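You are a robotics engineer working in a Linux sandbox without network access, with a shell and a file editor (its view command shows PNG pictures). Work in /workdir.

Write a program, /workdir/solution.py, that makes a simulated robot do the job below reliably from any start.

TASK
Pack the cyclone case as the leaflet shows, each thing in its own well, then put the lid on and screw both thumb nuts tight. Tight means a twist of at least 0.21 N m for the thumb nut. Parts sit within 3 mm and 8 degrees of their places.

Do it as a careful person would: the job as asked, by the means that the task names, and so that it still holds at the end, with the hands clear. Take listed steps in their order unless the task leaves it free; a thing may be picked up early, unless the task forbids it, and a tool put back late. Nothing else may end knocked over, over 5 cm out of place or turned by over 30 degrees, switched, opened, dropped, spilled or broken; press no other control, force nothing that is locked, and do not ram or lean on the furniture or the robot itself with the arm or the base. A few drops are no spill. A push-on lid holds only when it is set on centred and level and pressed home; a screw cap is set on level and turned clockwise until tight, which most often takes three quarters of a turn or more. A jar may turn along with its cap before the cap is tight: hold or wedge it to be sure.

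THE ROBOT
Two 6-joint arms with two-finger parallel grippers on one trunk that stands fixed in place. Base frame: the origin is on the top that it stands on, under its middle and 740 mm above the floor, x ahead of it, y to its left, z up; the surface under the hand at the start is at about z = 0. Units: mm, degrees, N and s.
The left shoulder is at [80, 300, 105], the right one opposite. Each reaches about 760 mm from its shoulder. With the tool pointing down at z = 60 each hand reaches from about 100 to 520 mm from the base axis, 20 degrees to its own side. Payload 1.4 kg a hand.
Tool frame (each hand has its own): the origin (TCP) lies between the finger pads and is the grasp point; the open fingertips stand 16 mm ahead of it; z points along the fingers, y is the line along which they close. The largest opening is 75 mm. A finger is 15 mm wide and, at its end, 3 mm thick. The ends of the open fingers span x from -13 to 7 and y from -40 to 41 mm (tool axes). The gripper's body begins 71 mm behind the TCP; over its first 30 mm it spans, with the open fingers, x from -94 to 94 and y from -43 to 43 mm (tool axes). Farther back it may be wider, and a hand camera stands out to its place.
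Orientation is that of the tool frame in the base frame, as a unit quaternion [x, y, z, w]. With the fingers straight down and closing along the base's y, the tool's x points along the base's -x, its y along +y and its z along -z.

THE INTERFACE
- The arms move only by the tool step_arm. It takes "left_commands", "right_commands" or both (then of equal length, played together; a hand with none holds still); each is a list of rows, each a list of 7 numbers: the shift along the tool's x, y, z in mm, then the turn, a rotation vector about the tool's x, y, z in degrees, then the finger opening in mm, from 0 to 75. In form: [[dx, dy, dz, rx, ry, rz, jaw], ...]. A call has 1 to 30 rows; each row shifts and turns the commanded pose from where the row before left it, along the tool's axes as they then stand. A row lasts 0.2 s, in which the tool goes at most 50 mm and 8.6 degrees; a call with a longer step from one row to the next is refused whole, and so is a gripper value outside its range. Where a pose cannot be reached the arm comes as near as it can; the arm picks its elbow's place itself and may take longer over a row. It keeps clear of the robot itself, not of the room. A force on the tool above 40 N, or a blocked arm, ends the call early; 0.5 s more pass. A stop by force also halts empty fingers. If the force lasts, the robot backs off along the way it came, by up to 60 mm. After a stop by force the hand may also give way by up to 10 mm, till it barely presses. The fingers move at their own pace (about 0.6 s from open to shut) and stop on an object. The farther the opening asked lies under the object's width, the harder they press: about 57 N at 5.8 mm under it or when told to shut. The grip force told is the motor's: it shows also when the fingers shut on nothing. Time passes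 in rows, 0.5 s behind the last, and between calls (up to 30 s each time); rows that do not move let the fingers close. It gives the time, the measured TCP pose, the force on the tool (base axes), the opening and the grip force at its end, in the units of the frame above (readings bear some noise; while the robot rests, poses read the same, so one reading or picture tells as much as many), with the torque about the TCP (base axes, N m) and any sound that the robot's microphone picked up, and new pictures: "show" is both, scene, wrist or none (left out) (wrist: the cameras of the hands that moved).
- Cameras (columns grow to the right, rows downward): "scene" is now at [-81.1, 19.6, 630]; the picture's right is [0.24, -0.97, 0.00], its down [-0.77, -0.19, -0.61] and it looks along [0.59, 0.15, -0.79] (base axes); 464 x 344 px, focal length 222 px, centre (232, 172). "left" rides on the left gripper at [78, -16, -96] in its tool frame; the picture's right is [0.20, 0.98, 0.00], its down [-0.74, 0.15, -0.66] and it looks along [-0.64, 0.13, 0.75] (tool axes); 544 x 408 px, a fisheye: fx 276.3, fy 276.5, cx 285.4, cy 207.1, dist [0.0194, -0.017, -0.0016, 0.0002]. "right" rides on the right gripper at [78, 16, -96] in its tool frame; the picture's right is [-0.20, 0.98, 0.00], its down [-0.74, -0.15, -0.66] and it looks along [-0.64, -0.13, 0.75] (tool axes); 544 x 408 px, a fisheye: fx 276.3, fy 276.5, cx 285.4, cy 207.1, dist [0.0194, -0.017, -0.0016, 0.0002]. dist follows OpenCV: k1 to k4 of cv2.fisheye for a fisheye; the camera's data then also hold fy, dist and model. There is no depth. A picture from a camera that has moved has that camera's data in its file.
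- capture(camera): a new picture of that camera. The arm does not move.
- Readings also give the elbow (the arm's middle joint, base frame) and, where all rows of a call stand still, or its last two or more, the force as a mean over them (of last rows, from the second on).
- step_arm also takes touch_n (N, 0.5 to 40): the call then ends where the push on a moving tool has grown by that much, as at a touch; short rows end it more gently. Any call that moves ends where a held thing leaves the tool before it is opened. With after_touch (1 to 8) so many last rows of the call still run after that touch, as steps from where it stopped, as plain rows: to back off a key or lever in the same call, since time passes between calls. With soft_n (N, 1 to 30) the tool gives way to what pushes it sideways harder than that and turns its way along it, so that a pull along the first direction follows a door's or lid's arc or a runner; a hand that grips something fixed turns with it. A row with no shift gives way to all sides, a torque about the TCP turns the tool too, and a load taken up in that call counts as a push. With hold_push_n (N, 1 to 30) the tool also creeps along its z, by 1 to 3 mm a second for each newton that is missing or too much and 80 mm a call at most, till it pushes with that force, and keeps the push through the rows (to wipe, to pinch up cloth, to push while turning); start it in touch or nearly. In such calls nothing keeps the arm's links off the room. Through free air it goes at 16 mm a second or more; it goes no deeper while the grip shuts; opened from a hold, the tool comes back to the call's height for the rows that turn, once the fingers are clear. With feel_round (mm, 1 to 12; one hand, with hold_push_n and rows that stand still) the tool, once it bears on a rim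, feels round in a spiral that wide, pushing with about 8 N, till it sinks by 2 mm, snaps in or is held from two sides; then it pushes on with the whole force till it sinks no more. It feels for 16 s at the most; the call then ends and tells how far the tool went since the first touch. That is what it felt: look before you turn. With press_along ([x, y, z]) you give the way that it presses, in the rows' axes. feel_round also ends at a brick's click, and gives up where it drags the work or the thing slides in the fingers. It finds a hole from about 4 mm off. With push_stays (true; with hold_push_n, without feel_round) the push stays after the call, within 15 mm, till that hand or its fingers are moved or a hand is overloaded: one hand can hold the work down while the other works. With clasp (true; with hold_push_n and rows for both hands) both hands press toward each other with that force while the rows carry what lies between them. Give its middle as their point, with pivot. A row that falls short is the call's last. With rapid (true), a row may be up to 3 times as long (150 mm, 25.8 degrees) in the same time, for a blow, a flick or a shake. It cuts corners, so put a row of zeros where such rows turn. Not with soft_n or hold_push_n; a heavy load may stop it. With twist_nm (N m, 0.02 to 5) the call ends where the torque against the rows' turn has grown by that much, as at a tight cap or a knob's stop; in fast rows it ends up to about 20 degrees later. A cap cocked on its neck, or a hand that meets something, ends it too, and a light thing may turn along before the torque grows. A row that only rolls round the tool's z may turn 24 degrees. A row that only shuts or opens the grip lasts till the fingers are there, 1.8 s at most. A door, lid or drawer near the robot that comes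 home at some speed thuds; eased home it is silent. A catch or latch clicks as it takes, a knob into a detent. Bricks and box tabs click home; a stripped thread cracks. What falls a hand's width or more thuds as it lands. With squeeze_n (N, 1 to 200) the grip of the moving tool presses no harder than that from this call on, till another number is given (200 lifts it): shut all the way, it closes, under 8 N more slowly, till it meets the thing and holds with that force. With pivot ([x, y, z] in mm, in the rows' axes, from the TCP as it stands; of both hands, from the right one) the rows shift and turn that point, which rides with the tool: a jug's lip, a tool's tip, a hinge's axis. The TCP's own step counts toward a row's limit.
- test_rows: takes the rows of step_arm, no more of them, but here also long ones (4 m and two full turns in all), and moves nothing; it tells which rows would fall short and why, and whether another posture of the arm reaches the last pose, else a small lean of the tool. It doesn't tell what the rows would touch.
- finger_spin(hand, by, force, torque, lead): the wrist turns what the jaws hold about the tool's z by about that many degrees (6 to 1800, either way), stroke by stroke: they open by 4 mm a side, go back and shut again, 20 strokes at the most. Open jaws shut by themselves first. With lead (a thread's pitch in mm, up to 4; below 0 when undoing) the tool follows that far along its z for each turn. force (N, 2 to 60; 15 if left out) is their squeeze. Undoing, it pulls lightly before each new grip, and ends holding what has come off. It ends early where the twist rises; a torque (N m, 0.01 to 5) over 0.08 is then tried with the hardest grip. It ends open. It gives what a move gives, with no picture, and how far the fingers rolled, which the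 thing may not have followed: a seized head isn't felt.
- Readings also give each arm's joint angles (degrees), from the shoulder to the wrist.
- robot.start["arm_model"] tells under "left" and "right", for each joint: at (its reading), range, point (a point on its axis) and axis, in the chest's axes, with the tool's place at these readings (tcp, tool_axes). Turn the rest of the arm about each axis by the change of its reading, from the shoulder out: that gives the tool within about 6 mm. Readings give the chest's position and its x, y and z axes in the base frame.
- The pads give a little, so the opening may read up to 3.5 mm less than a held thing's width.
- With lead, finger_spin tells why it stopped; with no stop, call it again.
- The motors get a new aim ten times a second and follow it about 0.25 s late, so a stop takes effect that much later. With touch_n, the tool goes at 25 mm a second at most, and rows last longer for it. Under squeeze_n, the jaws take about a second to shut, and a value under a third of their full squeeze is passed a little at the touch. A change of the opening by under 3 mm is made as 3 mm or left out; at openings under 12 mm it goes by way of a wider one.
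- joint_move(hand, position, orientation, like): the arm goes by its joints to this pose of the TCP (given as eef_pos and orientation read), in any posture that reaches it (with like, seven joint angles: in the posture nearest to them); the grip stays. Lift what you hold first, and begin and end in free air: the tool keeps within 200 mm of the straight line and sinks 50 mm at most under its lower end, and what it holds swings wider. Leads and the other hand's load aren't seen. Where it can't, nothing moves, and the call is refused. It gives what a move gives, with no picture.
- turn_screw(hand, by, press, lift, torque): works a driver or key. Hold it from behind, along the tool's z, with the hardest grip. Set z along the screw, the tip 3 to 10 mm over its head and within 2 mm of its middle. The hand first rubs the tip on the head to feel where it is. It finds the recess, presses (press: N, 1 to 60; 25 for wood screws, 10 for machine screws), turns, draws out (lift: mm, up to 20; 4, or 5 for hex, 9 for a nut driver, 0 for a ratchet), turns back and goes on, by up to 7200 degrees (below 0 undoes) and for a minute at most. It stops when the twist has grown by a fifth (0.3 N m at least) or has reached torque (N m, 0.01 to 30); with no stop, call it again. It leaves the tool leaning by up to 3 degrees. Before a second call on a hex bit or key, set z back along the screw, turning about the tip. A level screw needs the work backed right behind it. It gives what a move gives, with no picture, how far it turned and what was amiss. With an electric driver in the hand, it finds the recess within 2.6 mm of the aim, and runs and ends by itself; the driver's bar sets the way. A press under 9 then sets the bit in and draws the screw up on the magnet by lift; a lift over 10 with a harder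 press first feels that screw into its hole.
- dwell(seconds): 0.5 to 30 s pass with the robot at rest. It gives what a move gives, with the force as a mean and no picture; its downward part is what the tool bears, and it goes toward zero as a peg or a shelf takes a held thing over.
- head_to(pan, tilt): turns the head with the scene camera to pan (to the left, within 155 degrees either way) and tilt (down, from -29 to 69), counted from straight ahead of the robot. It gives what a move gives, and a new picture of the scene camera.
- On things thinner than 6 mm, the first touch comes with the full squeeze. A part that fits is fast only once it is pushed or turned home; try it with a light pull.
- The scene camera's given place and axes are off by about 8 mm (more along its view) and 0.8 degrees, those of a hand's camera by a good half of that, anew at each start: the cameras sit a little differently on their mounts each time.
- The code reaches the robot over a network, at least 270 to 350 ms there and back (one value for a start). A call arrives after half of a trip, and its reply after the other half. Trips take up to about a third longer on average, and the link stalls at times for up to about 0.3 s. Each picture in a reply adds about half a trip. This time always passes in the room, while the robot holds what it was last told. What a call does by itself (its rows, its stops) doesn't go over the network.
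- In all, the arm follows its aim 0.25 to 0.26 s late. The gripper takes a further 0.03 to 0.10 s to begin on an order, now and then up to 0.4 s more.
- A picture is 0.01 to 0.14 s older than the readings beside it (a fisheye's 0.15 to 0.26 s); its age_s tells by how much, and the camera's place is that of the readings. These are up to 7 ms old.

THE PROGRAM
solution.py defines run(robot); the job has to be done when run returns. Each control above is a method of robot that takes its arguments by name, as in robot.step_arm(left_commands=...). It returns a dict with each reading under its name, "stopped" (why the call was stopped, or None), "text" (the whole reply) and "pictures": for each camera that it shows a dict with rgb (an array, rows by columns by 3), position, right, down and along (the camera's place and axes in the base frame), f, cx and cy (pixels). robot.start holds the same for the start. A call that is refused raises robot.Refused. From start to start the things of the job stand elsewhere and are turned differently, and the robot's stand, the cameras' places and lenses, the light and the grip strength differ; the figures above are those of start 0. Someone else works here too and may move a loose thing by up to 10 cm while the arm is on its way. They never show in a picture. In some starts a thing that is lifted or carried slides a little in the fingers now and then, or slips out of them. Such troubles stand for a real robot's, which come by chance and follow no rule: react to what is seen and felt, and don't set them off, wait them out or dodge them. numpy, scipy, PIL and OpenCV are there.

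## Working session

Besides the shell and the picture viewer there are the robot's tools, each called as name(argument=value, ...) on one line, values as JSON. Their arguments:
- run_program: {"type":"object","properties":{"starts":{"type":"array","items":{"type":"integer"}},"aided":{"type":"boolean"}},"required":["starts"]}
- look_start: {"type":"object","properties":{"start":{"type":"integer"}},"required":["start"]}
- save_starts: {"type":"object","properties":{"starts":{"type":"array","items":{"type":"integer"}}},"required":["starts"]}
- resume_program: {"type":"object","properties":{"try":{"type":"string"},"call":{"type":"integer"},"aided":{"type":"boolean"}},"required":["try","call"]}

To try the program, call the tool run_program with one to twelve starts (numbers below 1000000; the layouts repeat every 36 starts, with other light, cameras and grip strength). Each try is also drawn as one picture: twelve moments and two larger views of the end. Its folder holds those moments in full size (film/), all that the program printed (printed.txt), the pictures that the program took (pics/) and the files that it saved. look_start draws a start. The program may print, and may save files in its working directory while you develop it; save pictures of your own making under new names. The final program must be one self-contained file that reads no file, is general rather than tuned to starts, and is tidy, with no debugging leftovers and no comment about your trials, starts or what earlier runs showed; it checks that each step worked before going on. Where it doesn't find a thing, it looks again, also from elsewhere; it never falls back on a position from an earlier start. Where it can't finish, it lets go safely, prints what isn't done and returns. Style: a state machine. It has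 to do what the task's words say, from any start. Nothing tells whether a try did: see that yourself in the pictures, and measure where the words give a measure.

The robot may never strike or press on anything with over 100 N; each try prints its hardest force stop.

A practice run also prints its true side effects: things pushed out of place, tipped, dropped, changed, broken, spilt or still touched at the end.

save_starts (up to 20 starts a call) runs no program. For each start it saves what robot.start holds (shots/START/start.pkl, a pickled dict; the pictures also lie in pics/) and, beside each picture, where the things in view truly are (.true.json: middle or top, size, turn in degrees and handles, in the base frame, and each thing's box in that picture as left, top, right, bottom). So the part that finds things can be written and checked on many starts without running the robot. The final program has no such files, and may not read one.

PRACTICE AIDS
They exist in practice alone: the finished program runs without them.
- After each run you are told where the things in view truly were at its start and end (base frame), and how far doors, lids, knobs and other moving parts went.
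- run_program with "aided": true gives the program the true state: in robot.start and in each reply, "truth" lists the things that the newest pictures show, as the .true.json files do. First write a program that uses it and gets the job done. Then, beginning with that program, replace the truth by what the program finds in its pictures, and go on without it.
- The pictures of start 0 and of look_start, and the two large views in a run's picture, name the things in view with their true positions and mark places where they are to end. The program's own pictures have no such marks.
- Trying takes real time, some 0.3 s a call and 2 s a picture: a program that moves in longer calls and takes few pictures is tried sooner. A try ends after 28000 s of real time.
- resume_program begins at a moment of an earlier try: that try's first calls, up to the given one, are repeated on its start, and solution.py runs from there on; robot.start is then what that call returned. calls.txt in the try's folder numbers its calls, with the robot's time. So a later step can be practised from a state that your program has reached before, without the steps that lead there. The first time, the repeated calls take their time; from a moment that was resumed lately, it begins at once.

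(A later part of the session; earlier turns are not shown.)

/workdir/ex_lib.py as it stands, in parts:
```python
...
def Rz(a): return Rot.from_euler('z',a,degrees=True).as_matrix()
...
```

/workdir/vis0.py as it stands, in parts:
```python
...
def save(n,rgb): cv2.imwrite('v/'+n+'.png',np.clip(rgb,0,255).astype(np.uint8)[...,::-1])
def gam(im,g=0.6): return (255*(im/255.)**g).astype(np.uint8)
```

```bash
cd /workdir; cat src/a_geom.py src/a_colours.py src/b_model.py src/b_kit.py
```

```text
"""Pack the cyclone case as its leaflet shows, put the lid on and tighten both thumb nuts.

Every thing is modelled by a few painted convex solids.  Each picture is compared with
these models, and one Kalman filter keeps the places of the things together with the
errors of the arms and cameras.  A state machine then picks, carries and fits one thing
after the other, and checks each step by sight and by feel.
Units: mm, degrees, N and s.
"""
import re

import cv2
import numpy as np
from scipy.ndimage import map_coordinates
from scipy.spatial import ConvexHull
from scipy.spatial.transform import Rotation

# ---------------------------------------------------------------- frames

X, Y, Z = np.eye(3)
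HANDS = ("left", "right")


def turn(axis, angle):
    """Frame(s) turned about a coordinate axis (0, 1 or 2)."""
    a = np.radians(angle)
    i, j = (axis + 1) % 3, (axis + 2) % 3
    T = np.zeros(np.shape(a) + (4, 4))
    T[..., axis, axis] = T[..., 3, 3] = 1
    T[..., i, i] = T[..., j, j] = np.cos(a)
    T[..., j, i] = np.sin(a)
    T[..., i, j] = -np.sin(a)
    return T


def shift(x=0.0, y=0.0, z=0.0):
    """Frame(s) shifted by x, y, z."""
    T = np.zeros(np.broadcast(x, y, z).shape + (4, 4)) + np.eye(4)
    T[..., 0, 3], T[..., 1, 3], T[..., 2, 3] = x, y, z
    return T


def inv(T):
    out = np.zeros_like(T)
    out[..., :3, :3] = np.swapaxes(T[..., :3, :3], -1, -2)
    out[..., :3, 3] = -np.einsum("...ji,...j->...i", T[..., :3, :3], T[..., :3, 3])
    out[..., 3, 3] = 1
    return out


def apply(T, points):
    """Points (n x 3) carried by the frame(s) T."""
    return points @ np.swapaxes(T[..., :3, :3], -1, -2) + T[..., None, :3, 3]


def twist(v):
    """Frame(s) from a rotation vector and a shift."""
    v = np.asarray(v, float)
    T = shift(v[..., 3], v[..., 4], v[..., 5])
    T[..., :3, :3] = Rotation.from_rotvec(v[..., :3], degrees=True).as_matrix()
    return T


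def untwist(T):
    return np.concatenate([Rotation.from_matrix(T[..., :3, :3]).as_rotvec(degrees=True), T[..., :3, 3]], -1)


def norm(v):
    return np.linalg.norm(v, axis=-1)


def unit(v):
    return v / (norm(v)[..., None] + 1e-12)


def wrap(angle, period=360.0):
    return (angle + period / 2) % period - period / 2


def heading(v):
    return np.degrees(np.arctan2(v[..., 1], v[..., 0]))


def between(a, b):
    return np.degrees(np.arccos(np.clip(np.sum(unit(a) * unit(b), -1), -1, 1)))


def place(T):
    return T[..., :3, 3]


# ---------------------------------------------------------------- arm kinematics
# Joints: yaw, shoulder, elbow, wrist pitch, wrist yaw, roll; all zero with the forearm level.

BASE = {"left": np.array([60.0, 300.0, 105.0]), "right": np.array([60.0, -300.0, 105.0])}
SHOULDER, UPPER, FORE, WRIST = 20.0, 264.0, (245.0, 60.0), 74.0
TOOL = turn(1, 90) @ shift(44.0, 0, 166.35)
LOW = np.array([-145.0, -60.0, -70.0, -88.0, -88.0, -118.0])
HIGH = np.array([145.0, 118.0, 85.0, 88.0, 88.0, 118.0])
DOWN = turn(1, 180)


def joints_of(reply, hand):
    q, s = reply[hand + "_joint angles"], 1 if hand == "right" else -1
    return np.array([s * q[0], q[1], q[3] - 90, q[4], s * (90 - q[5]), s * q[6]])


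def tool_of(reply, hand):
    T = shift(*reply[hand + "_eef_pos"])
    T[:3, :3] = Rotation.from_quat(reply[hand + "_orientation"]).as_matrix()
    return T


def links(hand, q):
    """Frames of upper arm, forearm, wrist and tool."""
    upper = shift(*BASE[hand]) @ turn(2, q[..., 0]) @ shift(SHOULDER) @ turn(1, q[..., 1])
    fore = upper @ shift(z=UPPER) @ turn(1, q[..., 2])
    wrist = fore @ shift(FORE[0], 0, FORE[1]) @ turn(1, q[..., 3])
    return upper, fore, wrist, wrist @ shift(WRIST) @ turn(2, q[..., 4]) @ turn(0, q[..., 5]) @ TOOL


def forward(hand, q):
    return links(hand, q)[3]


def inverse(hand, T):
    """Joint angles for the tool pose(s) T, elbow up; NaN where the arm is too short."""
    flange = shift(*-BASE[hand]) @ T @ inv(TOOL)
    yaw = heading(place(flange))
    flange = turn(2, -yaw) @ flange
    side = np.degrees(np.arcsin(np.clip(flange[..., 1, 0], -1, 1)))
    pitch = np.degrees(np.arctan2(-flange[..., 2, 0], flange[..., 0, 0]))
    rest = turn(2, -side) @ turn(1, -pitch) @ flange
    roll = np.degrees(np.arctan2(rest[..., 2, 1], rest[..., 1, 1]))
    out = flange[..., 0, 3] - WRIST * np.cos(np.radians(pitch)) - SHOULDER
    up = flange[..., 2, 3] + WRIST * np.sin(np.radians(pitch))
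    fore = np.hypot(*FORE)
    cos = (out ** 2 + up ** 2 - UPPER ** 2 - fore ** 2) / (2 * UPPER * fore)
    bend = np.arccos(np.where(abs(cos) <= 1, cos, np.nan))
    shoulder = np.degrees(np.arctan2(out, up) - np.arctan2(fore * np.sin(bend), UPPER + fore * np.cos(bend)))
    elbow = np.degrees(bend - np.arctan2(*FORE))
    return np.stack([yaw, shoulder, elbow, pitch - shoulder - elbow, side, roll], -1)


def slack(q):
    """Degrees left to the nearest joint limit."""
    return np.nan_to_num(np.minimum(q - LOW, HIGH - q), nan=-99.0).min(-1)


# ---------------------------------------------------------------- colours

_c = dict(table=(110, 128, 118), foam=(45, 45, 48), well=(22, 20, 22), orange=(130, 50, 15), steel=(85, 78, 75), black=(22, 20, 20), yellow=(130, 105, 15),
          navy=(18, 22, 45), white=(140, 130, 125), wax=(140, 130, 112), green=(18, 70, 38), gold=(85, 68, 25), red=(115, 25, 22), teal=(20, 90, 92), brown=(55, 28, 20),
          pink=(120, 92, 80), blue=(25, 55, 115), finger=(45, 44, 42), print=(130, 122, 115))
COLOURS = {k: (np.log(np.array(v) / np.array(_c["table"]) + 0.08), np.full((3, 3), 0.07) + np.eye(3) * (0.002 if k in ("table", "foam", "white", "wax", "finger") else 0.012), 0.5 if k == "print" else 0.04) for k, v in _c.items()}


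# ---------------------------------------------------------------- shapes

PAINT = {name: i for i, name in enumerate(COLOURS)}
TABLE, UNKNOWN = PAINT["table"], len(PAINT)


class Solid:
    """The convex hull of some points; paints maps a face's direction to another paint."""

    def __init__(self, points, paint, paints=(), bulky=True):
        self.points, self.bulky = np.asarray(points, float), bulky
        hull = ConvexHull(self.points)
        planes, face = np.unique(hull.equations.round(4) + 0.0, axis=0, return_inverse=True)
        self.normal, self.offset = planes[:, :3], planes[:, 3]
        self.paint = np.full(len(planes), PAINT.get(paint, UNKNOWN))
        for direction, other in paints:
            self.paint[self.normal @ direction > 0.95] = PAINT[other]
        edges = np.array([[*np.delete(corners, k), face[i], face[j]]
                          for i, corners in enumerate(hull.simplices)
                          for k, j in enumerate(hull.neighbors[i]) if face[i] < face[j]])
        self.ends, self.sides = self.points[edges[:, :2]], edges[:, 2:]
        self.sharp = between(*self.normal[self.sides.T]) > 40
        self.triangles, self.face = self.points[hull.simplices], face
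        self.middle = (self.points.min(0) + self.points.max(0)) / 2
        self.radius = norm(self.points - self.middle).max()

    def hit(self, origin, rays):
        """Distance along each ray (inf for a miss) and the face that it meets."""
        slope = rays @ self.normal.T
        slope[slope == 0] = 1e-9
        t = -(self.normal @ origin + self.offset) / slope
        enter = np.where(slope < 0, t, -np.inf)
        face, near = enter.argmax(1), enter.max(1)
        return np.where((near > 0) & (near <= np.where(slope > 0, t, np.inf).min(1)), near, np.inf), face

    def distance(self, points):
        """A lower bound of the points' distance from the solid; below zero inside."""
        return (points @ self.normal.T + self.offset).max(-1)


def block(x, y, z, paint, paints=(), bulky=True):
    return Solid([(a, b, c) for a in x for b in y for c in z], paint, paints, bulky)


def lathe(profile, paint, at=np.eye(4), top=None, sides=24, bulky=True):
    """A solid turned about z from (height, radius) pairs."""
    a = (np.arange(sides) + 0.5) * 2 * np.pi / sides
    grow = 2 / (1 + np.cos(np.pi / sides))
    points = np.array([(grow * r * np.cos(t), grow * r * np.sin(t), z) for z, r in profile for t in a])
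    return Solid(apply(at, points), paint, [(at[:3, 2], top)] if top else [], bulky)


def rounded(x, y, z, radius, paint):
    """A block whose edges along y are rounded."""
    a = np.radians(np.arange(0, 91, 22.5))
    return Solid([(cx + sx * radius * (np.cos(t) - 1), b, cz + sz * radius * (np.sin(t) - 1))
                  for sx, cx in zip((-1, 1), x) for sz, cz in zip((-1, 1), z) for b in y for t in a], paint)


def pm(half, middle=0.0):
    return middle - half, middle + half


def rays_near(middle, radius, origin, rays):
    """Indices of the rays that pass through a sphere."""
    to = middle - origin
    gap = to @ to - radius ** 2
    return np.flatnonzero(rays @ to > np.sqrt(gap)) if gap > 0 else np.arange(len(rays))


class Shape:
    """Solids in one frame, with samples of their painted surface."""

    def __init__(self, *solids):
        self.solids = solids
        corners = np.vstack([s.points for s in solids])
        self.low, self.high = corners.min(0), corners.max(0)
        self.middle = (self.low + self.high) / 2
        self.radius = norm(corners - self.middle).max()
        self.skins = {}

    def skin(self, count):
        """About so many surface samples: points, normals, paints and the area of each."""
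        if count not in self.skins:
            triangles = np.vstack([s.triangles for s in self.solids])
            normal = np.vstack([s.normal[s.face] for s in self.solids])
            paint = np.concatenate([s.paint[s.face] for s in self.solids])
            area = norm(np.cross(triangles[:, 1] - triangles[:, 0], triangles[:, 2] - triangles[:, 0])) / 2
            i = np.arange(count) + 0.5
            k = np.searchsorted(np.cumsum(area), i * area.sum() / count)
            u, v = np.sqrt(i * 0.7548777 % 1), i * 0.5698403 % 1
            points = np.einsum("nk,nkj->nj", np.c_[1 - u, u * v, u * (1 - v)], triangles[k])
            bare = np.min([s.distance(points + 0.03 * normal[k]) for s in self.solids], 0) > 0
            self.skins[count] = points[bare], normal[k][bare], paint[k][bare], area.sum() / count
        return self.skins[count]

    def hit(self, origin, rays):
        depth, paint = np.full(len(rays), np.inf), np.full(len(rays), UNKNOWN)
        for solid in self.solids:
            i = rays_near(solid.middle, solid.radius, origin, rays)
            if len(i):
                t, face = solid.hit(origin, rays[i])
                nearer = t < depth[i]
                depth[i[nearer]], paint[i[nearer]] = t[nearer], solid.paint[face[nearer]]
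        return depth, paint

    def distance(self, points):
        return np.min([s.distance(points) for s in self.solids if s.bulky], 0)

    def outline(self, eye, spacing):
        """Points and directions on the edges that may show from the eye, spaced by an angle."""
        ends = []
        for s in self.solids:
            front = (s.normal @ eye + s.offset > 0)[s.sides]
            shown = (front[:, 0] != front[:, 1]) | (s.sharp & front[:, 0])
            ends.append(s.ends[shown & (s.paint[s.sides[:, 0]] != UNKNOWN)])
        a, b = np.vstack(ends).transpose(1, 0, 2)
        run = np.r_[0, np.cumsum(np.radians(between(a - eye, b - eye)))]
        at = np.arange(spacing / 2, run[-1], spacing)
        k = np.searchsorted(run, at) - 1
        return a[k] + (b - a)[k] * ((at - run[k]) / np.diff(run)[k])[:, None], unit(b - a)[k]


# ---------------------------------------------------------------- the kit and the robot
# A thing's frame lies under its middle, x along its length, its front toward -y.

def kit(p):
    S = {}
    top = p["foam"]
    dec = (top, top + 0.05)
    rounds = [(p["bx"] + i * p["bp"], p["y0"], p["rb"]) for i in range(4)] + [(p["tx"], p["y0"], p["rt"]), (p["fx"], p["y0"], p["rf"])] \
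        + [(p["cx"] + i * p["cp"], p["y3"], p["rc"]) for i in range(3)] + [(p["dx"], p["y3"], p["rd"])]
    rects = [(p["rx"], p["y1"], p["ra"], p["rw"]), (p["lx"], p["y1"], p["la"], p["lw"]), (p["s1"], p["y2"], p["sa"], p["sw"]),
             (p["s2"], p["y2"], p["sa"], p["sw"]), (p["mx"], p["y3"], p["ma"], p["mw"])]
    S["case"] = Shape(
        block(pm(140), pm(100), (0, p["tray"]), "orange"),
        block(pm(p["foamx"]), pm(p["foamy"]), (p["tray"], top), "foam"),
        *[lathe([(z, r) for z in dec], "well", shift(x, y), bulky=False) for x, y, r in rounds],
        *[block(pm(a, x), pm(b, y), dec, "well", bulky=False) for x, y, a, b in rects],
        *[lathe([(top, p["studr"]), (102, p["studr"])], "steel", shift(s * p["stud"], p["study"]), sides=12) for s in (-1, 1)])
    h = p["lid"]
    S["lid"] = Shape(
        block(pm(140), pm(100), (0, h), "orange"),
        block(pm(p["hx"]), pm(p["hy"], p["hc"]), (p["hz"], p["htop"]), "black"),
        *[block(pm(p["hy"], s * (p["hx"] - p["hy"])), pm(p["hy"], p["hc"]), (h, p["hz"]), "black") for s in (-1, 1)],
        block(pm(p["labx"]), (p["laby0"], p["laby1"]), (h, h + 0.05), "white", bulky=False),
        *[lathe([(h, p["hole"]), (h + 0.05, p["hole"])], "black", shift(s * p["holex"], p["holey"]), sides=12, bulky=False) for s in (-1, 1)])
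    lean = shift(0, p["leafy"]) @ turn(0, -p["lean"])
    S["leaflet"] = Shape(Solid(apply(lean, block(pm(210), (0, 2), (0, p["leafh"]), "print").points), "print"))
    S["battery"] = Shape(lathe([(0, p["batr"]), (p["bat1"], p["batr"])], "navy"),
                         lathe([(p["bat1"], p["batr"]), (p["bat2"], p["batr"])], "yellow", top="steel"))
    S["tube"] = Shape(lathe([(0, p["tubr"]), (p["tub1"], p["tubr"])], "teal"),
                      lathe([(p["tub1"], p["tubr"]), (p["tub2"], p["tubr"])], "white"),
                      lathe([(p["tub2"], p["tubc"]), (p["tub3"], p["tubc"])], "teal"))
    S["flask"] = Shape(lathe([(0, p["flr"]), (p["fl1"], p["flr"])], "black"),
                       lathe([(p["fl1"], p["flr"]), (p["fl2"], p["flr"])], "white"),
                       lathe([(p["fl2"], p["flr"]), (p["fl3"], p["flr"]), (p["fl4"], p["fln"])], "brown"),
                       lathe([(p["fl4"], p["flc"]), (p["fl5"], p["flc"])], "white"))
    S["candle"] = Shape(lathe([(0, p["canr"]), (p["canh"], p["canr"])], "wax"))
    S["bandage"] = Shape(lathe([(0, p["banr"]), (p["ban1"], p["banr"])], "pink"),
                         lathe([(p["ban1"], p["banr"]), (p["ban2"], p["banr"])], "white"),
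                         lathe([(p["ban2"], p["banr"]), (p["ban3"], p["banr"])], "pink"))
    S["nut"] = Shape(lathe([(0, p["nutr"]), (p["nuth"], p["nutr"])], "black"))
    S["radio"] = Shape(rounded(pm(p["radx"]), pm(p["rady"]), (0, p["radz"]), p["radr"], "green"),
                       block(pm(p["antx"]), pm(p["antr"], p["anty"]), (p["radz"], p["radz"] + 2), "steel", bulky=False),
                       block((p["dial0"], p["dial1"]), (-p["rady"] - 0.05, -p["rady"]), (p["dial2"], p["dial3"]), "wax", bulky=False))
    axis = shift(z=14.5) @ turn(1, 90)
    S["torch"] = Shape(lathe([(p["to0"], p["tor0"]), (p["to1"], p["tor0"])], "black", axis),
                       lathe([(p["to1"], p["tor1"]), (p["to2"], p["tor1"])], "yellow", axis),
                       lathe([(p["to2"], p["tor1"]), (p["to3"], p["tor2"]), (p["to4"], p["tor2"])], "black", axis, top="steel"))
    S["tin"] = Shape(rounded(pm(p["tinx"]), pm(p["tiny"]), (0, p["tinz"]), p["tinr"], "gold"),
                     block(pm(p["tlx"]), pm(p["tiny"] + 0.05), pm(p["tlz"], 30), "red", bulky=False))
    S["matchbox"] = Shape(block(pm(p["matx"]), pm(p["maty"]), (0, p["matz"]), "blue", [(X, "brown"), (-X, "brown")]))
    return S


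PARAMS = dict(
    foam=40, tray=30, foamx=136, foamy=96, stud=120, study=0, studr=4, bx=-111, bp=43.8, y0=72, y1=23, y2=-22.5, y3=-68.5, rb=17, tx=63, rt=12.5,
    fx=106.6, rf=14.5, cx=-106.5, cp=47, rc=15.7, dx=102, rd=18.6, rx=-57.5, ra=48.5, rw=14.5, lx=56, la=50.5, lw=15.5, s1=-56, s2=56, sa=51.7, sw=12.6,
    mx=43.2, ma=19.2, mw=8.7, lid=62, hx=45, hy=6, hc=0, hz=75, htop=87, labx=85, laby0=-70, laby1=-40, hole=4.5, holex=120, holey=0,
    leafy=-96.5, lean=27, leafh=297, batr=16.5, bat1=42, bat2=59.5, tubr=11.5, tub1=10, tub2=54, tubc=12, tub3=66,
    flr=14, fl1=8, fl2=30, fl3=40, fl4=52, fln=8, flc=9, fl5=65, canr=15, canh=54, banr=18, ban1=16, ban2=36, ban3=54, nutr=15, nuth=18,
    radx=48, rady=14, radz=59, radr=4, antx=40, antr=1.5, anty=7, dial0=6, dial1=42, dial2=42, dial3=54,
    to0=-50, to1=-40, to2=16, to3=26, to4=50, tor0=14.5, tor1=12.5, tor2=14.5, tinx=51, tiny=12, tinz=60, tinr=10, tlx=42, tlz=22,
    matx=18.5, maty=8, matz=54, fx0=6, fx1=-3, fz0=16, fz1=15, ft0=2.3, fk=8, fkz=-10, fs=25.5, fsz=-52, fxb=-75, fzb=-62, fti=4)


def finger(p, s):
    """A finger in the tool frame, shut; s is the side of y on which it stands."""
    def back(z):
        return p["fx1"] + (p["fxb"] - p["fx1"]) * (z - p["fz1"]) / (p["fzb"] - p["fz1"])
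    f = p["fx0"]
    tip = [(f, 0, p["fz0"]), (f, p["ft0"], p["fz0"]), (p["fx1"], 0, p["fz1"]), (p["fx1"], p["ft0"], p["fz1"])]
    kink = [(f, 0, p["fkz"]), (f, p["fk"], p["fkz"]), (back(p["fkz"]), 0, p["fkz"]), (back(p["fkz"]), p["ft0"] + 1, p["fkz"])]
    root = [(f, 0, p["fsz"]), (f, p["fs"], p["fsz"]), (back(p["fsz"]), 0, p["fsz"]), (back(p["fsz"]), 12, p["fsz"])]
    flip = np.array([1, s, 1])
    return Shape(Solid((tip + kink) * flip, "finger"), Solid((kink + root) * flip, "finger"),
                 block((-85, 10), (-2 * s, 29 * s), (-75, p["fsz"] + 2), None))


SHAPES = kit(PARAMS)
FINGERS = [finger(PARAMS, s) for s in (-1, 1)]
MOUNT = {"left": np.array([[0.2028, -0.7385, -0.6431, 78.2], [0.9792, 0.153, 0.1332, -15.8], [0, -0.6567, 0.7541, -96.1], [0, 0, 0, 1]]),
         "right": np.array([[-0.2028, -0.7385, -0.6431, 78.2], [0.9792, -0.153, -0.1332, 15.8], [0, -0.6567, 0.7541, -96.1], [0, 0, 0, 1]])}
GRIPPER = Shape(block((-98, 12), pm(56), (-105, -58), None), lathe([(-215, 42), (-100, 42)], None, shift(-44), sides=8))
STALK = {hand: Shape(Solid(np.vstack([apply(MOUNT[hand], block(pm(17), pm(17), (-32, -1), None).points),
                                      block((-20, -10), pm(9), (-135, -110), None).points]), None)) for hand in HANDS}
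UPPER_ARM = Shape(block(pm(48), pm(50), (-45, UPPER + 48), None))
FOREARM = Shape(Solid([(x, y, z) for x, zs in ((-48, (-48, 85)), (60, (-10, 100)), (290, (15, 105))) for y in pm(50) for z in zs], None))
WRIST_BLOCK = Shape(block((-42, 112), pm(48), (-40, 82), None))
FOOT = Shape(block(pm(42), pm(105), (0, 12), None), lathe([(0, 52), (130, 60)], None, sides=8))
POLE = Shape(lathe([(0, 55), (45, 55)], None, sides=12), lathe([(0, 28), (560, 28)], None, sides=8))
```

```bash
cd /workdir; cat ex_lib.py; cat vis0.py; cat ex1.py
```

```text
import numpy as np, pickle, time, os
from scipy.spatial.transform import Rotation as Rot
np.set_printoptions(precision=2,suppress=True,linewidth=170)
def pose(r,h): return Rot.from_quat(r[h+'_orientation']).as_matrix(), np.array(r[h+'_eef_pos'],float)
def Rz(a): return Rot.from_euler('z',a,degrees=True).as_matrix()
def Ry(a): return Rot.from_euler('y',a,degrees=True).as_matrix()
def Rx(a): return Rot.from_euler('x',a,degrees=True).as_matrix()
DOWN=np.diag([-1.,1,-1])
def tool(yaw,pitch=0,roll=0): return Rz(yaw)@Ry(-pitch)@Rz(roll)@DOWN
BASE={'left':np.array([60.,300,105]),'right':np.array([60.,-300,105])}
LO={'left':np.array([-173,-88,-88,-88,-88,-118.]),'right':np.array([-148,-88,-88,-88,-88,-118.])}
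HI={'left':np.array([148,118,85,88,88,118.]),'right':np.array([173,118,85,88,88,118.])}
def joints(r,h):
    q=r[h+'_joint angles'];s=1 if h=='right' else -1
    return np.array([s*q[0],q[1],q[3]-90,q[4],-s*(q[5]-90),s*q[6]])
TOOL=np.array([[0,0,1.],[0,1,0],[-1,0,0]])
def fk(h,a):
    R=Rz(a[0]);p=BASE[h]+R@[20,0,0]
    R=R@Ry(a[1]);p=p+R@[0,0,264.]
    R=R@Ry(a[2]);p=p+R@[245,0,60.]
    R=R@Ry(a[3]);p=p+R@[74,0,0.]
    R=R@Rz(a[4])@Rx(a[5])@TOOL
    return R,p+R@[44,0,166.35]
def ik(h,R,p):
    W=p-R@[44,0,166.35]-BASE[h]
    a1=np.degrees(np.arctan2(W[1],W[0]));R1=Rz(a1);W=R1.T@W;Q=R1.T@R@TOOL.T
    z=Q[:,0];a5=np.degrees(np.arcsin(np.clip(z[1],-1,1)));phi=np.degrees(np.arctan2(-z[2],z[0]))
    M=Rz(a5).T@Ry(phi).T@Q;a6=np.degrees(np.arctan2(M[2,1],M[1,1]))
    J=W-Ry(phi)@[74,0,0]-[20,0,0];L1=264;L2=np.hypot(245,60);d=np.hypot(J[0],J[2])
    c=(d*d-L1*L1-L2*L2)/(2*L1*L2)
    if abs(c)>1: return None
    b=np.arccos(c);a2=np.degrees(np.arctan2(J[0],J[2])-np.arctan2(L2*np.sin(b),L1+L2*np.cos(b)))
    a3=np.degrees(b)-np.degrees(np.arctan2(245,60))
    return np.array([a1,a2,a3,phi-a2-a3,a5,a6])
def ok(h,R,p,m=1):
    a=ik(h,R,np.array(p,float))
    return a is not None and (a>LO[h]+m).all() and (a<HI[h]-m).all() and a[2]>-68
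def step(R0,p0,R1,p1,jaw):
    return [float(x) for x in [*(R0.T@(p1-p0)),*Rot.from_matrix(R0.T@R1).as_rotvec(degrees=True),jaw]]
class X:
    def __init__(s,robot):
        s.rb=robot;s.r=robot.start;s.cmd={h:pose(s.r,h) for h in('left','right')};s.jaw={'left':75,'right':75};s.log=[]
    def go(s,h,R,p,jaw=None,show='none',v=40,w=7,hold=0,quiet=False,**k):
        if jaw is not None: s.jaw[h]=jaw
        p=np.array(p,float)
        if not ok(h,R,p): print('unreachable',p,ik(h,R,p)); return None
        a0=ik(h,*s.cmd[h]);a1=ik(h,R,p);n=1
        while True:
            P=[fk(h,a0+(a1-a0)*i/n) for i in range(n+1)]
            rw=[step(*P[i],*P[i+1],s.jaw[h]) for i in range(n)]
            if max(np.linalg.norm(x[:3]) for x in rw)<=v and max(np.linalg.norm(x[3:6]) for x in rw)<=w: break
            n+=1
        rw+=[[0,0,0,0,0,0,s.jaw[h]]]*hold
        while rw:
            s.r=s.rb.step_arm(**{h+'_commands':rw[:30]},show=show if len(rw)<=30 else 'none',**k);rw=rw[30:]
        s.cmd[h]=(R,p)
        Rm,pm=pose(s.r,h)
        s.log.append(dict(h=h,cmd=a1,r=s.r))
        if not quiet: print(h[0],'cmd',p,'err',pm-p,'dq',joints(s.r,h)-a1,'mv',np.sign(np.round(a1-a0,2)).astype(int),'F',s.r[h+'_contact_force'],s.r['stopped'],'t',s.r['t'])
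        return s.r
    def save(s): pickle.dump(s.log,open('log.pkl','wb'))
from ex_lib import *
import cv2
K=np.array([0.0194,-0.017,-0.0016,0.0002])
def camof(c): return np.array([c['right'],c['down'],c['along']],float).T,np.array(c['position'],float)
def proj(Rc,pc,P):
    Q=(P-pc)@Rc;r=np.hypot(Q[...,0],Q[...,1])+1e-9;t=np.arctan2(r,Q[...,2]);t2=t*t
    d=t*(1+t2*(K[0]+t2*(K[1]+t2*(K[2]+t2*K[3]))))/r
    return np.stack([276.3*Q[...,0]*d+285.4,276.5*Q[...,1]*d+207.1],-1)
_t=np.linspace(0,1.5,2000);_d=_t*(1+_t**2*(K[0]+_t**2*(K[1]+_t**2*(K[2]+_t**2*K[3]))))
def ray(uv):
    uv=np.asarray(uv,float);x=(uv[...,0]-285.4)/276.3;y=(uv[...,1]-207.1)/276.5;d=np.hypot(x,y)+1e-9;t=np.interp(d,_d,_t)
    return np.stack([np.sin(t)*x/d,np.sin(t)*y/d,np.cos(t)],-1)
def ortho(rgb,Rc,pc,cx,cy,yaw,z,w=170,h=130,s=3):
    u,v=np.meshgrid(np.arange(-w*s,w*s)/s,-np.arange(-h*s,h*s)/s)
    P=np.stack([u,v,np.full_like(u,z)],-1)@Rz(yaw).T+[cx,cy,0]
    uv=proj(Rc,pc,P).astype(np.float32)
    return cv2.remap(rgb,uv[...,0],uv[...,1],cv2.INTER_CUBIC)
def save(n,rgb): cv2.imwrite('v/'+n+'.png',np.clip(rgb,0,255).astype(np.uint8)[...,::-1])
def gam(im,g=0.6): return (255*(im/255.)**g).astype(np.uint8)
def run(robot):
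    x=X(robot)
    x.go('left',tool(60,20),[200,560,170],quiet=True)
    x.go('right',tool(0,20),[420,-280,200],quiet=True)
    for R,p in ((tool(0,25),[560,-215,215]),(tool(0,25),[560,-130,215]),(tool(0,25),[520,30,130])):
        x.go('right',R,p,hold=2,show='wrist',quiet=True)
    x.go('right',tool(0,20),[420,-280,200],quiet=True)
    for R,p in ((tool(-50,0,0),[230,-340,100]),(tool(0,0,90),[240,-290,100]),(tool(0,0,-90),[240,-290,100]),(tool(0,0,-90),[330,-330,100]),(tool(0,0,90),[330,-330,100]),(tool(0,0,0),[420,-330,75])):
        x.go('right',R,p,hold=2,show='wrist',quiet=True)
    x.go('right',tool(-60,20),[200,-560,170],quiet=True)
    for R,p in ((tool(0,0,0),[270,290,135]),(tool(0,0,-90),[270,290,135]),(tool(0,0,0),[390,220,100]),(tool(-40,0,0),[340,110,100])):
        x.go('left',R,p,hold=2,show='wrist',quiet=True)
    x.go('left',tool(80,20),[120,600,170],quiet=True,show='scene')
    x.save()
```

View /workdir/start0/pics/000_scene.png

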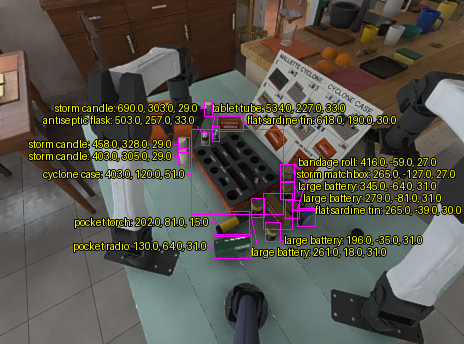

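```bash
cd /workdir; ls runs/*/ | head -80; ls runs/008_start111/pics; cat shots/3/pics/000_scene.true.json | head -c 2500; cat layouts.py
```

```text
runs/004_start2/:
pics

runs/005_start3/:
calls.txt
film
film.png
pics
printed.txt
solution.py

runs/006_start9/:
calls.txt
film
film.png
log.pkl
pics
printed.txt
solution.py

runs/007_start3/:
calls.txt
film
film.png
log.pkl
pics
printed.txt
solution.py

runs/007_start39/:
calls.txt
film
film.png
log.pkl
pics
printed.txt
solution.py

runs/007_start75/:
calls.txt
film
film.png
log.pkl
pics
printed.txt
solution.py

runs/008_start111/:
calls.txt
film
film.png
log.pkl
pics
printed.txt
solution.py
000_left.json
000_left.png
000_right.json
000_right.png
000_scene.json
000_scene.png
005_right.json
005_right.png
006_right.json
006_right.png
008_right.json
008_right.png
010_right.json
010_right.png
011_right.json
011_right.png
013_right.json
013_right.png
016_left.json
016_left.png
017_left.json
017_left.png
019_left.json
019_left.png
020_left.json
020_left.png
022_scene.json
022_scene.png
{"time_s": 0.0, "things": [{"name": "cyclone case", "centre": [350.0, -80.0, 51.0], "size": [280.0, 200.0, 102.0], "yaw": -90.0, "tilt": 0, "foot_top_z": [0.0, 102.0], "box": [225, 127, 312, 184]}, {"name": "large battery", "centre": [399.0, -269.0, 31.0], "size": [33.0, 33.0, 61.0], "yaw": 40.0, "tilt": 0, "foot_top_z": [0.0, 61.0], "box": [314, 135, 330, 153]}, {"name": "large battery", "centre": [454.0, -367.0, 31.0], "size": [33.0, 33.0, 61.0], "yaw": -36.0, "tilt": 0, "foot_top_z": [0.0, 61.0], "box": [339, 125, 356, 143]}, {"name": "large battery", "centre": [325.0, -250.0, 31.0], "size": [33.0, 33.0, 61.0], "yaw": -90.0, "tilt": 0, "foot_top_z": [0.0, 61.0], "box": [311, 152, 327, 170]}, {"name": "large battery", "centre": [197.0, -161.0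, 31.0], "size": [33.0, 33.0, 61.0], "yaw": -100.0, "tilt": 0, "foot_top_z": [0.0, 61.0], "box": [287, 185, 303, 202]}, {"name": "tablet tube", "centre": [410.0, 241.0, 33.0], "size": [24.0, 24.0, 66.0], "yaw": 175.0, "tilt": 0, "foot_top_z": [0.0, 66.0], "box": [175, 124, 185, 138]}, {"name": "antiseptic flask", "centre": [355.0, 93.0, 33.0], "size": [28.0, 28.0, 65.0], "yaw": 6.0, "tilt": 0, "foot_top_z": [0.0, 65.0], "box": [214, 139, 223, 155]}, {"name": "pocket radio", "centre": [232.0, -305.0, 31.0], "size": [96.0, 28.0, 62.0], "yaw": 2.0, "tilt": 0, "foot_top_z": [0.0, 62.0], "box": [330, 169, 353, 205]}, {"name": "pocket torch", "centre": [235.0, -259.0, 15.0], "size": [100.0, 29.0, 29.0], "yaw": 0.0, "tilt": 0, "foot_top_z": [0.0, 29.0], "box": [317, 172, 331, 203]}, {"name": "flat sardine tin", "centre": [443.0, 139.0, 30.0], "size": [102.0, 24.0, 60.0], "yaw": -52.0, "tilt": 0, "foot_top_z": [0.0, 60.0], "box": [195, 116, 223, 140]}, {"name": "flat sardine tin", "centre": [501.0, -455.0, 30.0], "size": [102.0, 24.0, 60.0], "yaw": -169.0, "tilt": 0, "foot_top_z": [0.0, 60.0], "box": [360, 115, 381, 140]}, {"name": "storm candle", "centre": [210.0, -3.0, 29.0], "size": [30.0, 30.0, 58.0], "yaw": -111.0, "tilt": 0, "foot_top_z": [0.0, 58.0], "box": [239, 178, 249, 194]}, {"name": "storm candle", "centre": [284.0, 94.0, 29.0], "size": [30.0, 30.0, 58.0], "yaw": -86.0, "tilt": 0, "foot_top_z": [0.0, 58.0], "box": [211, 156, 221, 173]}, {"name": "storm candle", "centre": [217.0, 58.0, 29.0], "size": [30.0, 30.0, 58.0], "yaw": -99.0, "tilt": 0, "foot_top_z": [0.0, 58.0], "box": [219, 174, 230, 191]}, {"name": "storm matchbox", "centre": [325.0, -330.0, 27.0], "size": [37.0, 16.0, 54.0], "yaw": -105.0, "tilt": 0, import json,os,numpy as np,cv2
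ss=sorted(int(s) for s in os.listdir('shots') if os.path.exists(f'shots/{s}/start.pkl'))
col={'large battery':(0,200,255),'tablet tube':(200,200,0),'antiseptic flask':(0,60,130),'pocket radio':(0,160,0),'pocket torch':(0,120,255),'flat sardine tin':(0,0,220),'storm candle':(150,150,150),'storm matchbox':(255,0,0),'bandage roll':(200,120,255),'cyclone case':(0,0,0)}
S=0.36
W,H=int(1050*S),int(850*S)
M=np.full((H*7,W*5,3),255,np.uint8)
def P(x,y): return (int((550-y)*S),int((800-x)*S))
for i,s in enumerate(ss[:35]):
    im=np.full((H,W,3),255,np.uint8)
    for t in json.load(open(f'shots/{s}/pics/000_scene.true.json'))['things']:
        x,y,z=t['centre'];a=np.radians(t['yaw']);sx,sy,_=t['size']
        if sx==sy: cv2.circle(im,P(x,y),int(sx/2*S),col[t['name']],-1)
        else:
            pts=[P(x+np.cos(a)*u*sx/2-np.sin(a)*v*sy/2,y+np.sin(a)*u*sx/2+np.cos(a)*v*sy/2) for u,v in[(1,1),(1,-1),(-1,-1),(-1,1)]]
            (cv2.polylines(im,[np.array(pts)],True,(0,0,0)) if 'case' in t['name'] else cv2.fillPoly(im,[np.array(pts)],col[t['name']]))
    for y in(300,-300):
        cv2.circle(im,P(60,y),4,(0,0,0),-1); cv2.circle(im,P(60,y),int(520*S),(210,210,210))
    cv2.putText(im,str(s),(5,20),0,0.6,(0,0,0),2); cv2.rectangle(im,(0,0),(W-1,H-1),(0,0,0))
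    M[(i//5)*H:(i//5+1)*H,(i%5)*W:(i%5+1)*W]=im
cv2.imwrite('v/lay.png',M)
```

```bash
cd /workdir; cat > t.py <<'E'
from vis0 import *
from scipy.optimize import least_squares
L=pickle.load(open('runs/008_start111/log.pkl','rb'))
def corners(t):
    s=np.array(t['size'])/2
    C=np.array([[a,b,c] for a in(-1,1) for b in(-1,1) for c in(-1,1)])*s
    return C@Rz(t['yaw']).T+t['centre']
def cyl(t):
    s=np.array(t['size'])/2
    if abs(s[0]-s[1])>.6: return corners(t)
    a=np.arange(24)*np.pi/12
    return np.array([[s[0]*np.cos(x),s[0]*np.sin(x),z] for x in a for z in(-s[2],s[2])])+t['centre']
for e in L:
    r=e['r']
    for cam,c in r.get('pictures',{}).items():
        if cam=='scene': continue
        tr=r['truth']
        if e is L[2]: print(type(tr), tr if not isinstance(tr,list) else tr[:2], c.keys())
        break
E
python t.py; ls runs/008_start111/pics/*.true* 2>/dev/null; cat shots/3/pics/000_left.true.json | head -c 1500
```

```text
{"time_s": 0.0, "things": [{"name": "cyclone case", "centre": [350.0, -80.0, 51.0], "size": [280.0, 200.0, 102.0], "yaw": -90.0, "tilt": 0, "foot_top_z": [0.0, 102.0], "box": [-25, -48, 113, 172]}, {"name": "large battery", "centre": [399.0, -269.0, 31.0], "size": [33.0, 33.0, 61.0], "yaw": 40.0, "tilt": 0, "foot_top_z": [0.0, 61.0]}, {"name": "large battery", "centre": [454.0, -367.0, 31.0], "size": [33.0, 33.0, 61.0], "yaw": -36.0, "tilt": 0, "foot_top_z": [0.0, 61.0]}, {"name": "large battery", "centre": [325.0, -250.0, 31.0], "size": [33.0, 33.0, 61.0], "yaw": -90.0, "tilt": 0, "foot_top_z": [0.0, 61.0]}, {"name": "large battery", "centre": [197.0, -161.0, 31.0], "size": [33.0, 33.0, 61.0], "yaw": -100.0, "tilt": 0, "foot_top_z": [0.0, 61.0]}, {"name": "tablet tube", "centre": [410.0, 241.0, 33.0], "size": [24.0, 24.0, 66.0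], "yaw": 175.0, "tilt": 0, "foot_top_z": [0.0, 66.0], "box": [176, 102, 232, 175]}, {"name": "antiseptic flask", "centre": [355.0, 93.0, 33.0], "size": [28.0, 28.0, 65.0], "yaw": 6.0, "tilt": 0, "foot_top_z": [0.0, 65.0], "box": [-3, 24, 82, 101]}, {"name": "pocket radio", "centre": [232.0, -305.0, 31.0], "size": [96.0, 28.0, 62.0], "yaw": 2.0, "tilt": 0, "foot_top_z": [0.0, 62.0]}, {"name": "pocket torch", "centre": [235.0, -259.0, 15.0], "size": [100.0, 29.0, 29.0], "yaw": 0.0, "tilt": 0, "foot_top_z": [0.0, 29.0]}, {"name": "flat sardine tin", "centre": [443.0, 139.0, 30.0], "size": [102.0, 24.0, 60.0], "yaw": -52.0, "tilt": 0, "foot_top_z": [0.0, 6
```

```bash
cd /workdir; cat > t.py <<'E'
from vis0 import *
from scipy.optimize import least_squares
L=pickle.load(open('runs/008_start111/log.pkl','rb'))
print([ (k,type(v).__name__) for k,v in L[2]['r'].items()])
L=pickle.load(open('runs/007_start3/log.pkl','rb'))
for e in L[:6]:
    r=e['r']; print(r.get('pictures',{}).keys(), str(r.get('truth'))[:600])
E
python t.py; cat cal0.py | head -60
```

```text
[('stopped', 'NoneType'), ('text', 'str'), ('t', 'float'), ('left_eef_pos', 'list'), ('left_orientation', 'list'), ('left_contact_force', 'list'), ('left_mean force', 'list'), ('left_moment', 'list'), ('left_width', 'float'), ('left_finger_force', 'float'), ('left_joint angles', 'list'), ('left_elbow', 'list'), ('right_eef_pos', 'list'), ('right_orientation', 'list'), ('right_contact_force', 'list'), ('right_mean force', 'list'), ('right_moment', 'list'), ('right_width', 'float'), ('right_finger_force', 'float'), ('right_joint angles', 'list'), ('right_elbow', 'list'), ("right joints allow a turn about the tool's z of", 'list'), ('chest position', 'list'), ('chest axes', 'list'), ('head pan, tilt', 'list'), ('truth',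 'list'), ('pictures', 'dict')]
dict_keys([]) [{'name': 'cyclone case', 'centre': [350.0, -80.0, 51.0], 'size': [280.0, 200.0, 102.0], 'yaw': -90.0, 'tilt': 0, 'foot_top_z': [0.0, 102.0]}, {'name': 'large battery', 'centre': [399.0, -269.0, 31.0], 'size': [33.0, 33.0, 61.0], 'yaw': 40.0, 'tilt': 0, 'foot_top_z': [0.0, 61.0]}, {'name': 'large battery', 'centre': [454.0, -367.0, 31.0], 'size': [33.0, 33.0, 61.0], 'yaw': -36.0, 'tilt': 0, 'foot_top_z': [0.0, 61.0]}, {'name': 'large battery', 'centre': [325.0, -250.0, 31.0], 'size': [33.0, 33.0, 61.0], 'yaw': -90.0, 'tilt': 0, 'foot_top_z': [0.0, 61.0]}, {'name': 'large battery', 'centre': [1
dict_keys(['left']) [{'name': 'cyclone case', 'centre': [350.0, -80.0, 51.0], 'size': [280.0, 200.0, 102.0], 'yaw': -90.0, 'tilt': 0, 'foot_top_z': [0.0, 102.0]}, {'name': 'large battery', 'centre': [399.0, -269.0, 31.0], 'size': [33.0, 33.0, 61.0], 'yaw': 40.0, 'tilt': 0, 'foot_top_z': [0.0, 61.0]}, {'name': 'large battery', 'centre': [454.0, -367.0, 31.0], 'size': [33.0, 33.0, 61.0], 'yaw': -36.0, 'tilt': 0, 'foot_top_z': [0.0, 61.0]}, {'name': 'large battery', 'centre': [325.0, -250.0, 31.0], 'size': [33.0, 33.0, 61.0], 'yaw': -90.0, 'tilt': 0, 'foot_top_z': [0.0, 61.0]}, {'name': 'large battery', 'centre': [1
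dict_keys(['left']) [{'name': 'cyclone case', 'centre': [350.0, -80.0, 51.0], 'size': [280.0, 200.0, 102.0], 'yaw': -90.0, 'tilt': 0, 'foot_top_z': [0.0, 102.0]}, {'name': 'large battery', 'centre': [399.0, -269.0, 31.0], 'size': [33.0, 33.0, 61.0], 'yaw': 40.0, 'tilt': 0, 'foot_top_z': [0.0, 61.0]}, {'name': 'large battery', 'centre': [454.0, -367.0, 31.0], 'size': [33.0, 33.0, 61.0], 'yaw': -36.0, 'tilt': 0, 'foot_top_z': [0.0, 61.0]}, {'name': 'large battery', 'centre': [325.0, -250.0, 31.0], 'size': [33.0, 33.0, 61.0], 'yaw': -90.0, 'tilt': 0, 'foot_top_z': [0.0, 61.0]}, {'name': 'large battery', 'centre': [1
dict_keys(['left']) [{'name': 'cyclone case', 'centre': [350.0, -80.0, 51.0], 'size': [280.0, 200.0, 102.0], 'yaw': -90.0, 'tilt': 0, 'foot_top_z': [0.0, 102.0]}, {'name': 'large battery', 'centre': [399.0, -269.0, 31.0], 'size': [33.0, 33.0, 61.0], 'yaw': 40.0, 'tilt': 0, 'foot_top_z': [0.0, 61.0]}, {'name': 'large battery', 'centre': [454.0, -367.0, 31.0], 'size': [33.0, 33.0, 61.0], 'yaw': -36.0, 'tilt': 0, 'foot_top_z': [0.0, 61.0]}, {'name': 'large battery', 'centre': [325.0, -250.0, 31.0], 'size': [33.0, 33.0, 61.0], 'yaw': -90.0, 'tilt': 0, 'foot_top_z': [0.0, 61.0]}, {'name': 'large battery', 'centre': [1
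dict_keys(['left']) [{'name': 'cyclone case', 'centre': [350.0, -80.0, 51.0], 'size': [280.0, 200.0, 102.0], 'yaw': -90.0, 'tilt': 0, 'foot_top_z': [0.0, 102.0]}, {'name': 'large battery', 'centre': [399.0, -269.0, 31.0], 'size': [33.0, 33.0, 61.0], 'yaw': 40.0, 'tilt': 0, 'foot_top_z': [0.0, 61.0]}, {'name': 'large battery', 'centre': [454.0, -367.0, 31.0], 'size': [33.0, 33.0, 61.0], 'yaw': -36.0, 'tilt': 0, 'foot_top_z': [0.0, 61.0]}, {'name': 'large battery', 'centre': [325.0, -250.0, 31.0], 'size': [33.0, 33.0, 61.0], 'yaw': -90.0, 'tilt': 0, 'foot_top_z': [0.0, 61.0]}, {'name': 'large battery', 'centre': [1
dict_keys(['left']) [{'name': 'cyclone case', 'centre': [350.0, -80.0, 51.0], 'size': [280.0, 200.0, 102.0], 'yaw': -90.0, 'tilt': 0, 'foot_top_z': [0.0, 102.0]}, {'name': 'large battery', 'centre': [399.0, -269.0, 31.0], 'size': [33.0, 33.0, 61.0], 'yaw': 40.0, 'tilt': 0, 'foot_top_z': [0.0, 61.0]}, {'name': 'large battery', 'centre': [454.0, -367.0, 31.0], 'size': [33.0, 33.0, 61.0], 'yaw': -36.0, 'tilt': 0, 'foot_top_z': [0.0, 61.0]}, {'name': 'large battery', 'centre': [325.0, -250.0, 31.0], 'size': [33.0, 33.0, 61.0], 'yaw': -90.0, 'tilt': 0, 'foot_top_z': [0.0, 61.0]}, {'name': 'large battery', 'centre': [1
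from vis0 import *
from scipy.optimize import least_squares
L=[e for e in pickle.load(open('runs/006_start9/log.pkl','rb')) if e['r']['pictures']]
g,V,masks=pickle.load(open('ba0.pkl','rb'))
C=Rz(-90)
def frames(h,a):
    o=[];R=Rz(a[0]);o.append((BASE[h],np.array([0,0,1.])));p=BASE[h]+R@[20,0,0];y=R[:,1];o.append((p,y))
    R=R@Ry(a[1]);p=p+R@[0,0,264.];o.append((p,y))
    R=R@Ry(a[2]);p=p+R@[245,0,60.];o.append((p,y))
    R=R@Ry(a[3]);p=p+R@[74,0,0.];o.append((p,R[:,2]))
    R=R@Rz(a[4]);o.append((p,R[:,0]));R=R@Rx(a[5])@TOOL
    return o,R,p+R@[44,0,166.35]
def grav(h,a):
    o,R,p=frames(h,a)
    ms=[(1.5,(o[1][0]+o[2][0])/2,1),(1.0,(o[2][0]+o[3][0])/2,2),(.45,o[3][0]*.3+o[4][0]*.7,3),(.4,o[4][0]+R@[0,0,10],4),(.6,o[4][0]+R@[5,0,70],5)]
    return np.array([sum(m*np.cross(c-o[j][0],[0,0,-9.81e-3])@o[j][1] for m,c,k in ms if k>=j) for j in range(6)])
D=[]
for e,v in zip(L,V):
    h=e['h'];Rc,pc=camof(e['r']['pictures'][h]);u,_,vt=np.linalg.svd(Rc);Rc=u@vt;R,p=pose(e['r'],h);a=joints(e['r'],h)
    D.append((h,a,grav(h,a),Rc,pc,C@v[0],C@v[1],R,p,e['cmd']-a))
def model(x,d):
    h,a,G,Rc,pc,Rt,pt,R,p,lag=d;k=0 if h=='left' else 1;y=x[2+k*24:26+k*24]
    R0,p0=fk(h,a);R1,p1=fk(h,a+y[:6]+y[12:18]*G+y[18:24]*lag)
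    Rm=R0.T@Rc@Rot.from_rotvec(y[6:9],degrees=True).as_matrix();pm=R0.T@(pc-p0)+y[9:12]
    return R1@Rm,p1+R1@pm
def res(x,d):
    Rp,pp=model(x,d);Rt=d[5];pt=d[6]*(1+x[1])+[350,20,40+x[0]]
    return np.r_[Rot.from_matrix(Rt@Rp.T).as_rotvec(degrees=True),pt+Rt@[0,0,150]-pp-Rp@[0,0,150]]
for name,sg,sl in(('offs',1e-4,1e-4),('grav',2,1e-4),('lag',2,1)):
    sig=np.r_[10,.05,np.tile([5]*6+[1]*3+[5]*3+[sg]*6+[sl]*6,2)]
    s=least_squares(lambda x:np.r_[np.concatenate([res(x,d)/[.1,.1,.1,.4,.4,.4] for d in D]),x/sig],np.zeros(50),loss='soft_l1',x_scale=sig)
    print(name,'z,scale',s.x[:2]*[1,100]);print(s.x[2:].reshape(8,6));r=np.array([res(s.x,d) for d in D]);print('rms',r.std(0),'max',abs(r).max(0))
print(np.array([d[2] for d in D])[::4])
```

```bash
cd /workdir; cat > t.py <<'E'
from vis0 import *
L=pickle.load(open('runs/008_start111/log.pkl','rb'))
r=L[2]['r']
print({k:v for k,v in r['pictures']['right'].items() if k!='rgb'})
print(r['text'])
s=pickle.load(open('shots/3/start.pkl','rb'))
print({k:v for k,v in s['pictures']['scene'].items() if k!='rgb'})
ims=[]
for n in (2,5,8,11,14,17,20,26,29):
    s=pickle.load(open(f'shots/{n}/start.pkl','rb'))
    ims.append(s['pictures']['scene']['rgb'])
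save('m',np.vstack([np.hstack(ims[i:i+3]) for i in(0,3,6)]))
ims=[e['r']['pictures'][e['h']]['rgb'] for e in L if e['h'] in e['r']['pictures']]
save('m2',gam(np.vstack([np.hstack(ims[i:i+3]) for i in(0,3,6)]),.75))
E
python t.py
```

```text
Traceback (most recent call last):
  File "/workdir/t.py", line 4, in <module>
    print({k:v for k,v in r['pictures']['right'].items() if k!='rgb'})
                          ~~~~~~~~~~~~~^^^^^^^^^
KeyError: 'right'
```

View /workdir/v/m.png

```text
The path /workdir/v/m.png does not exist. Please provide a valid path.
```

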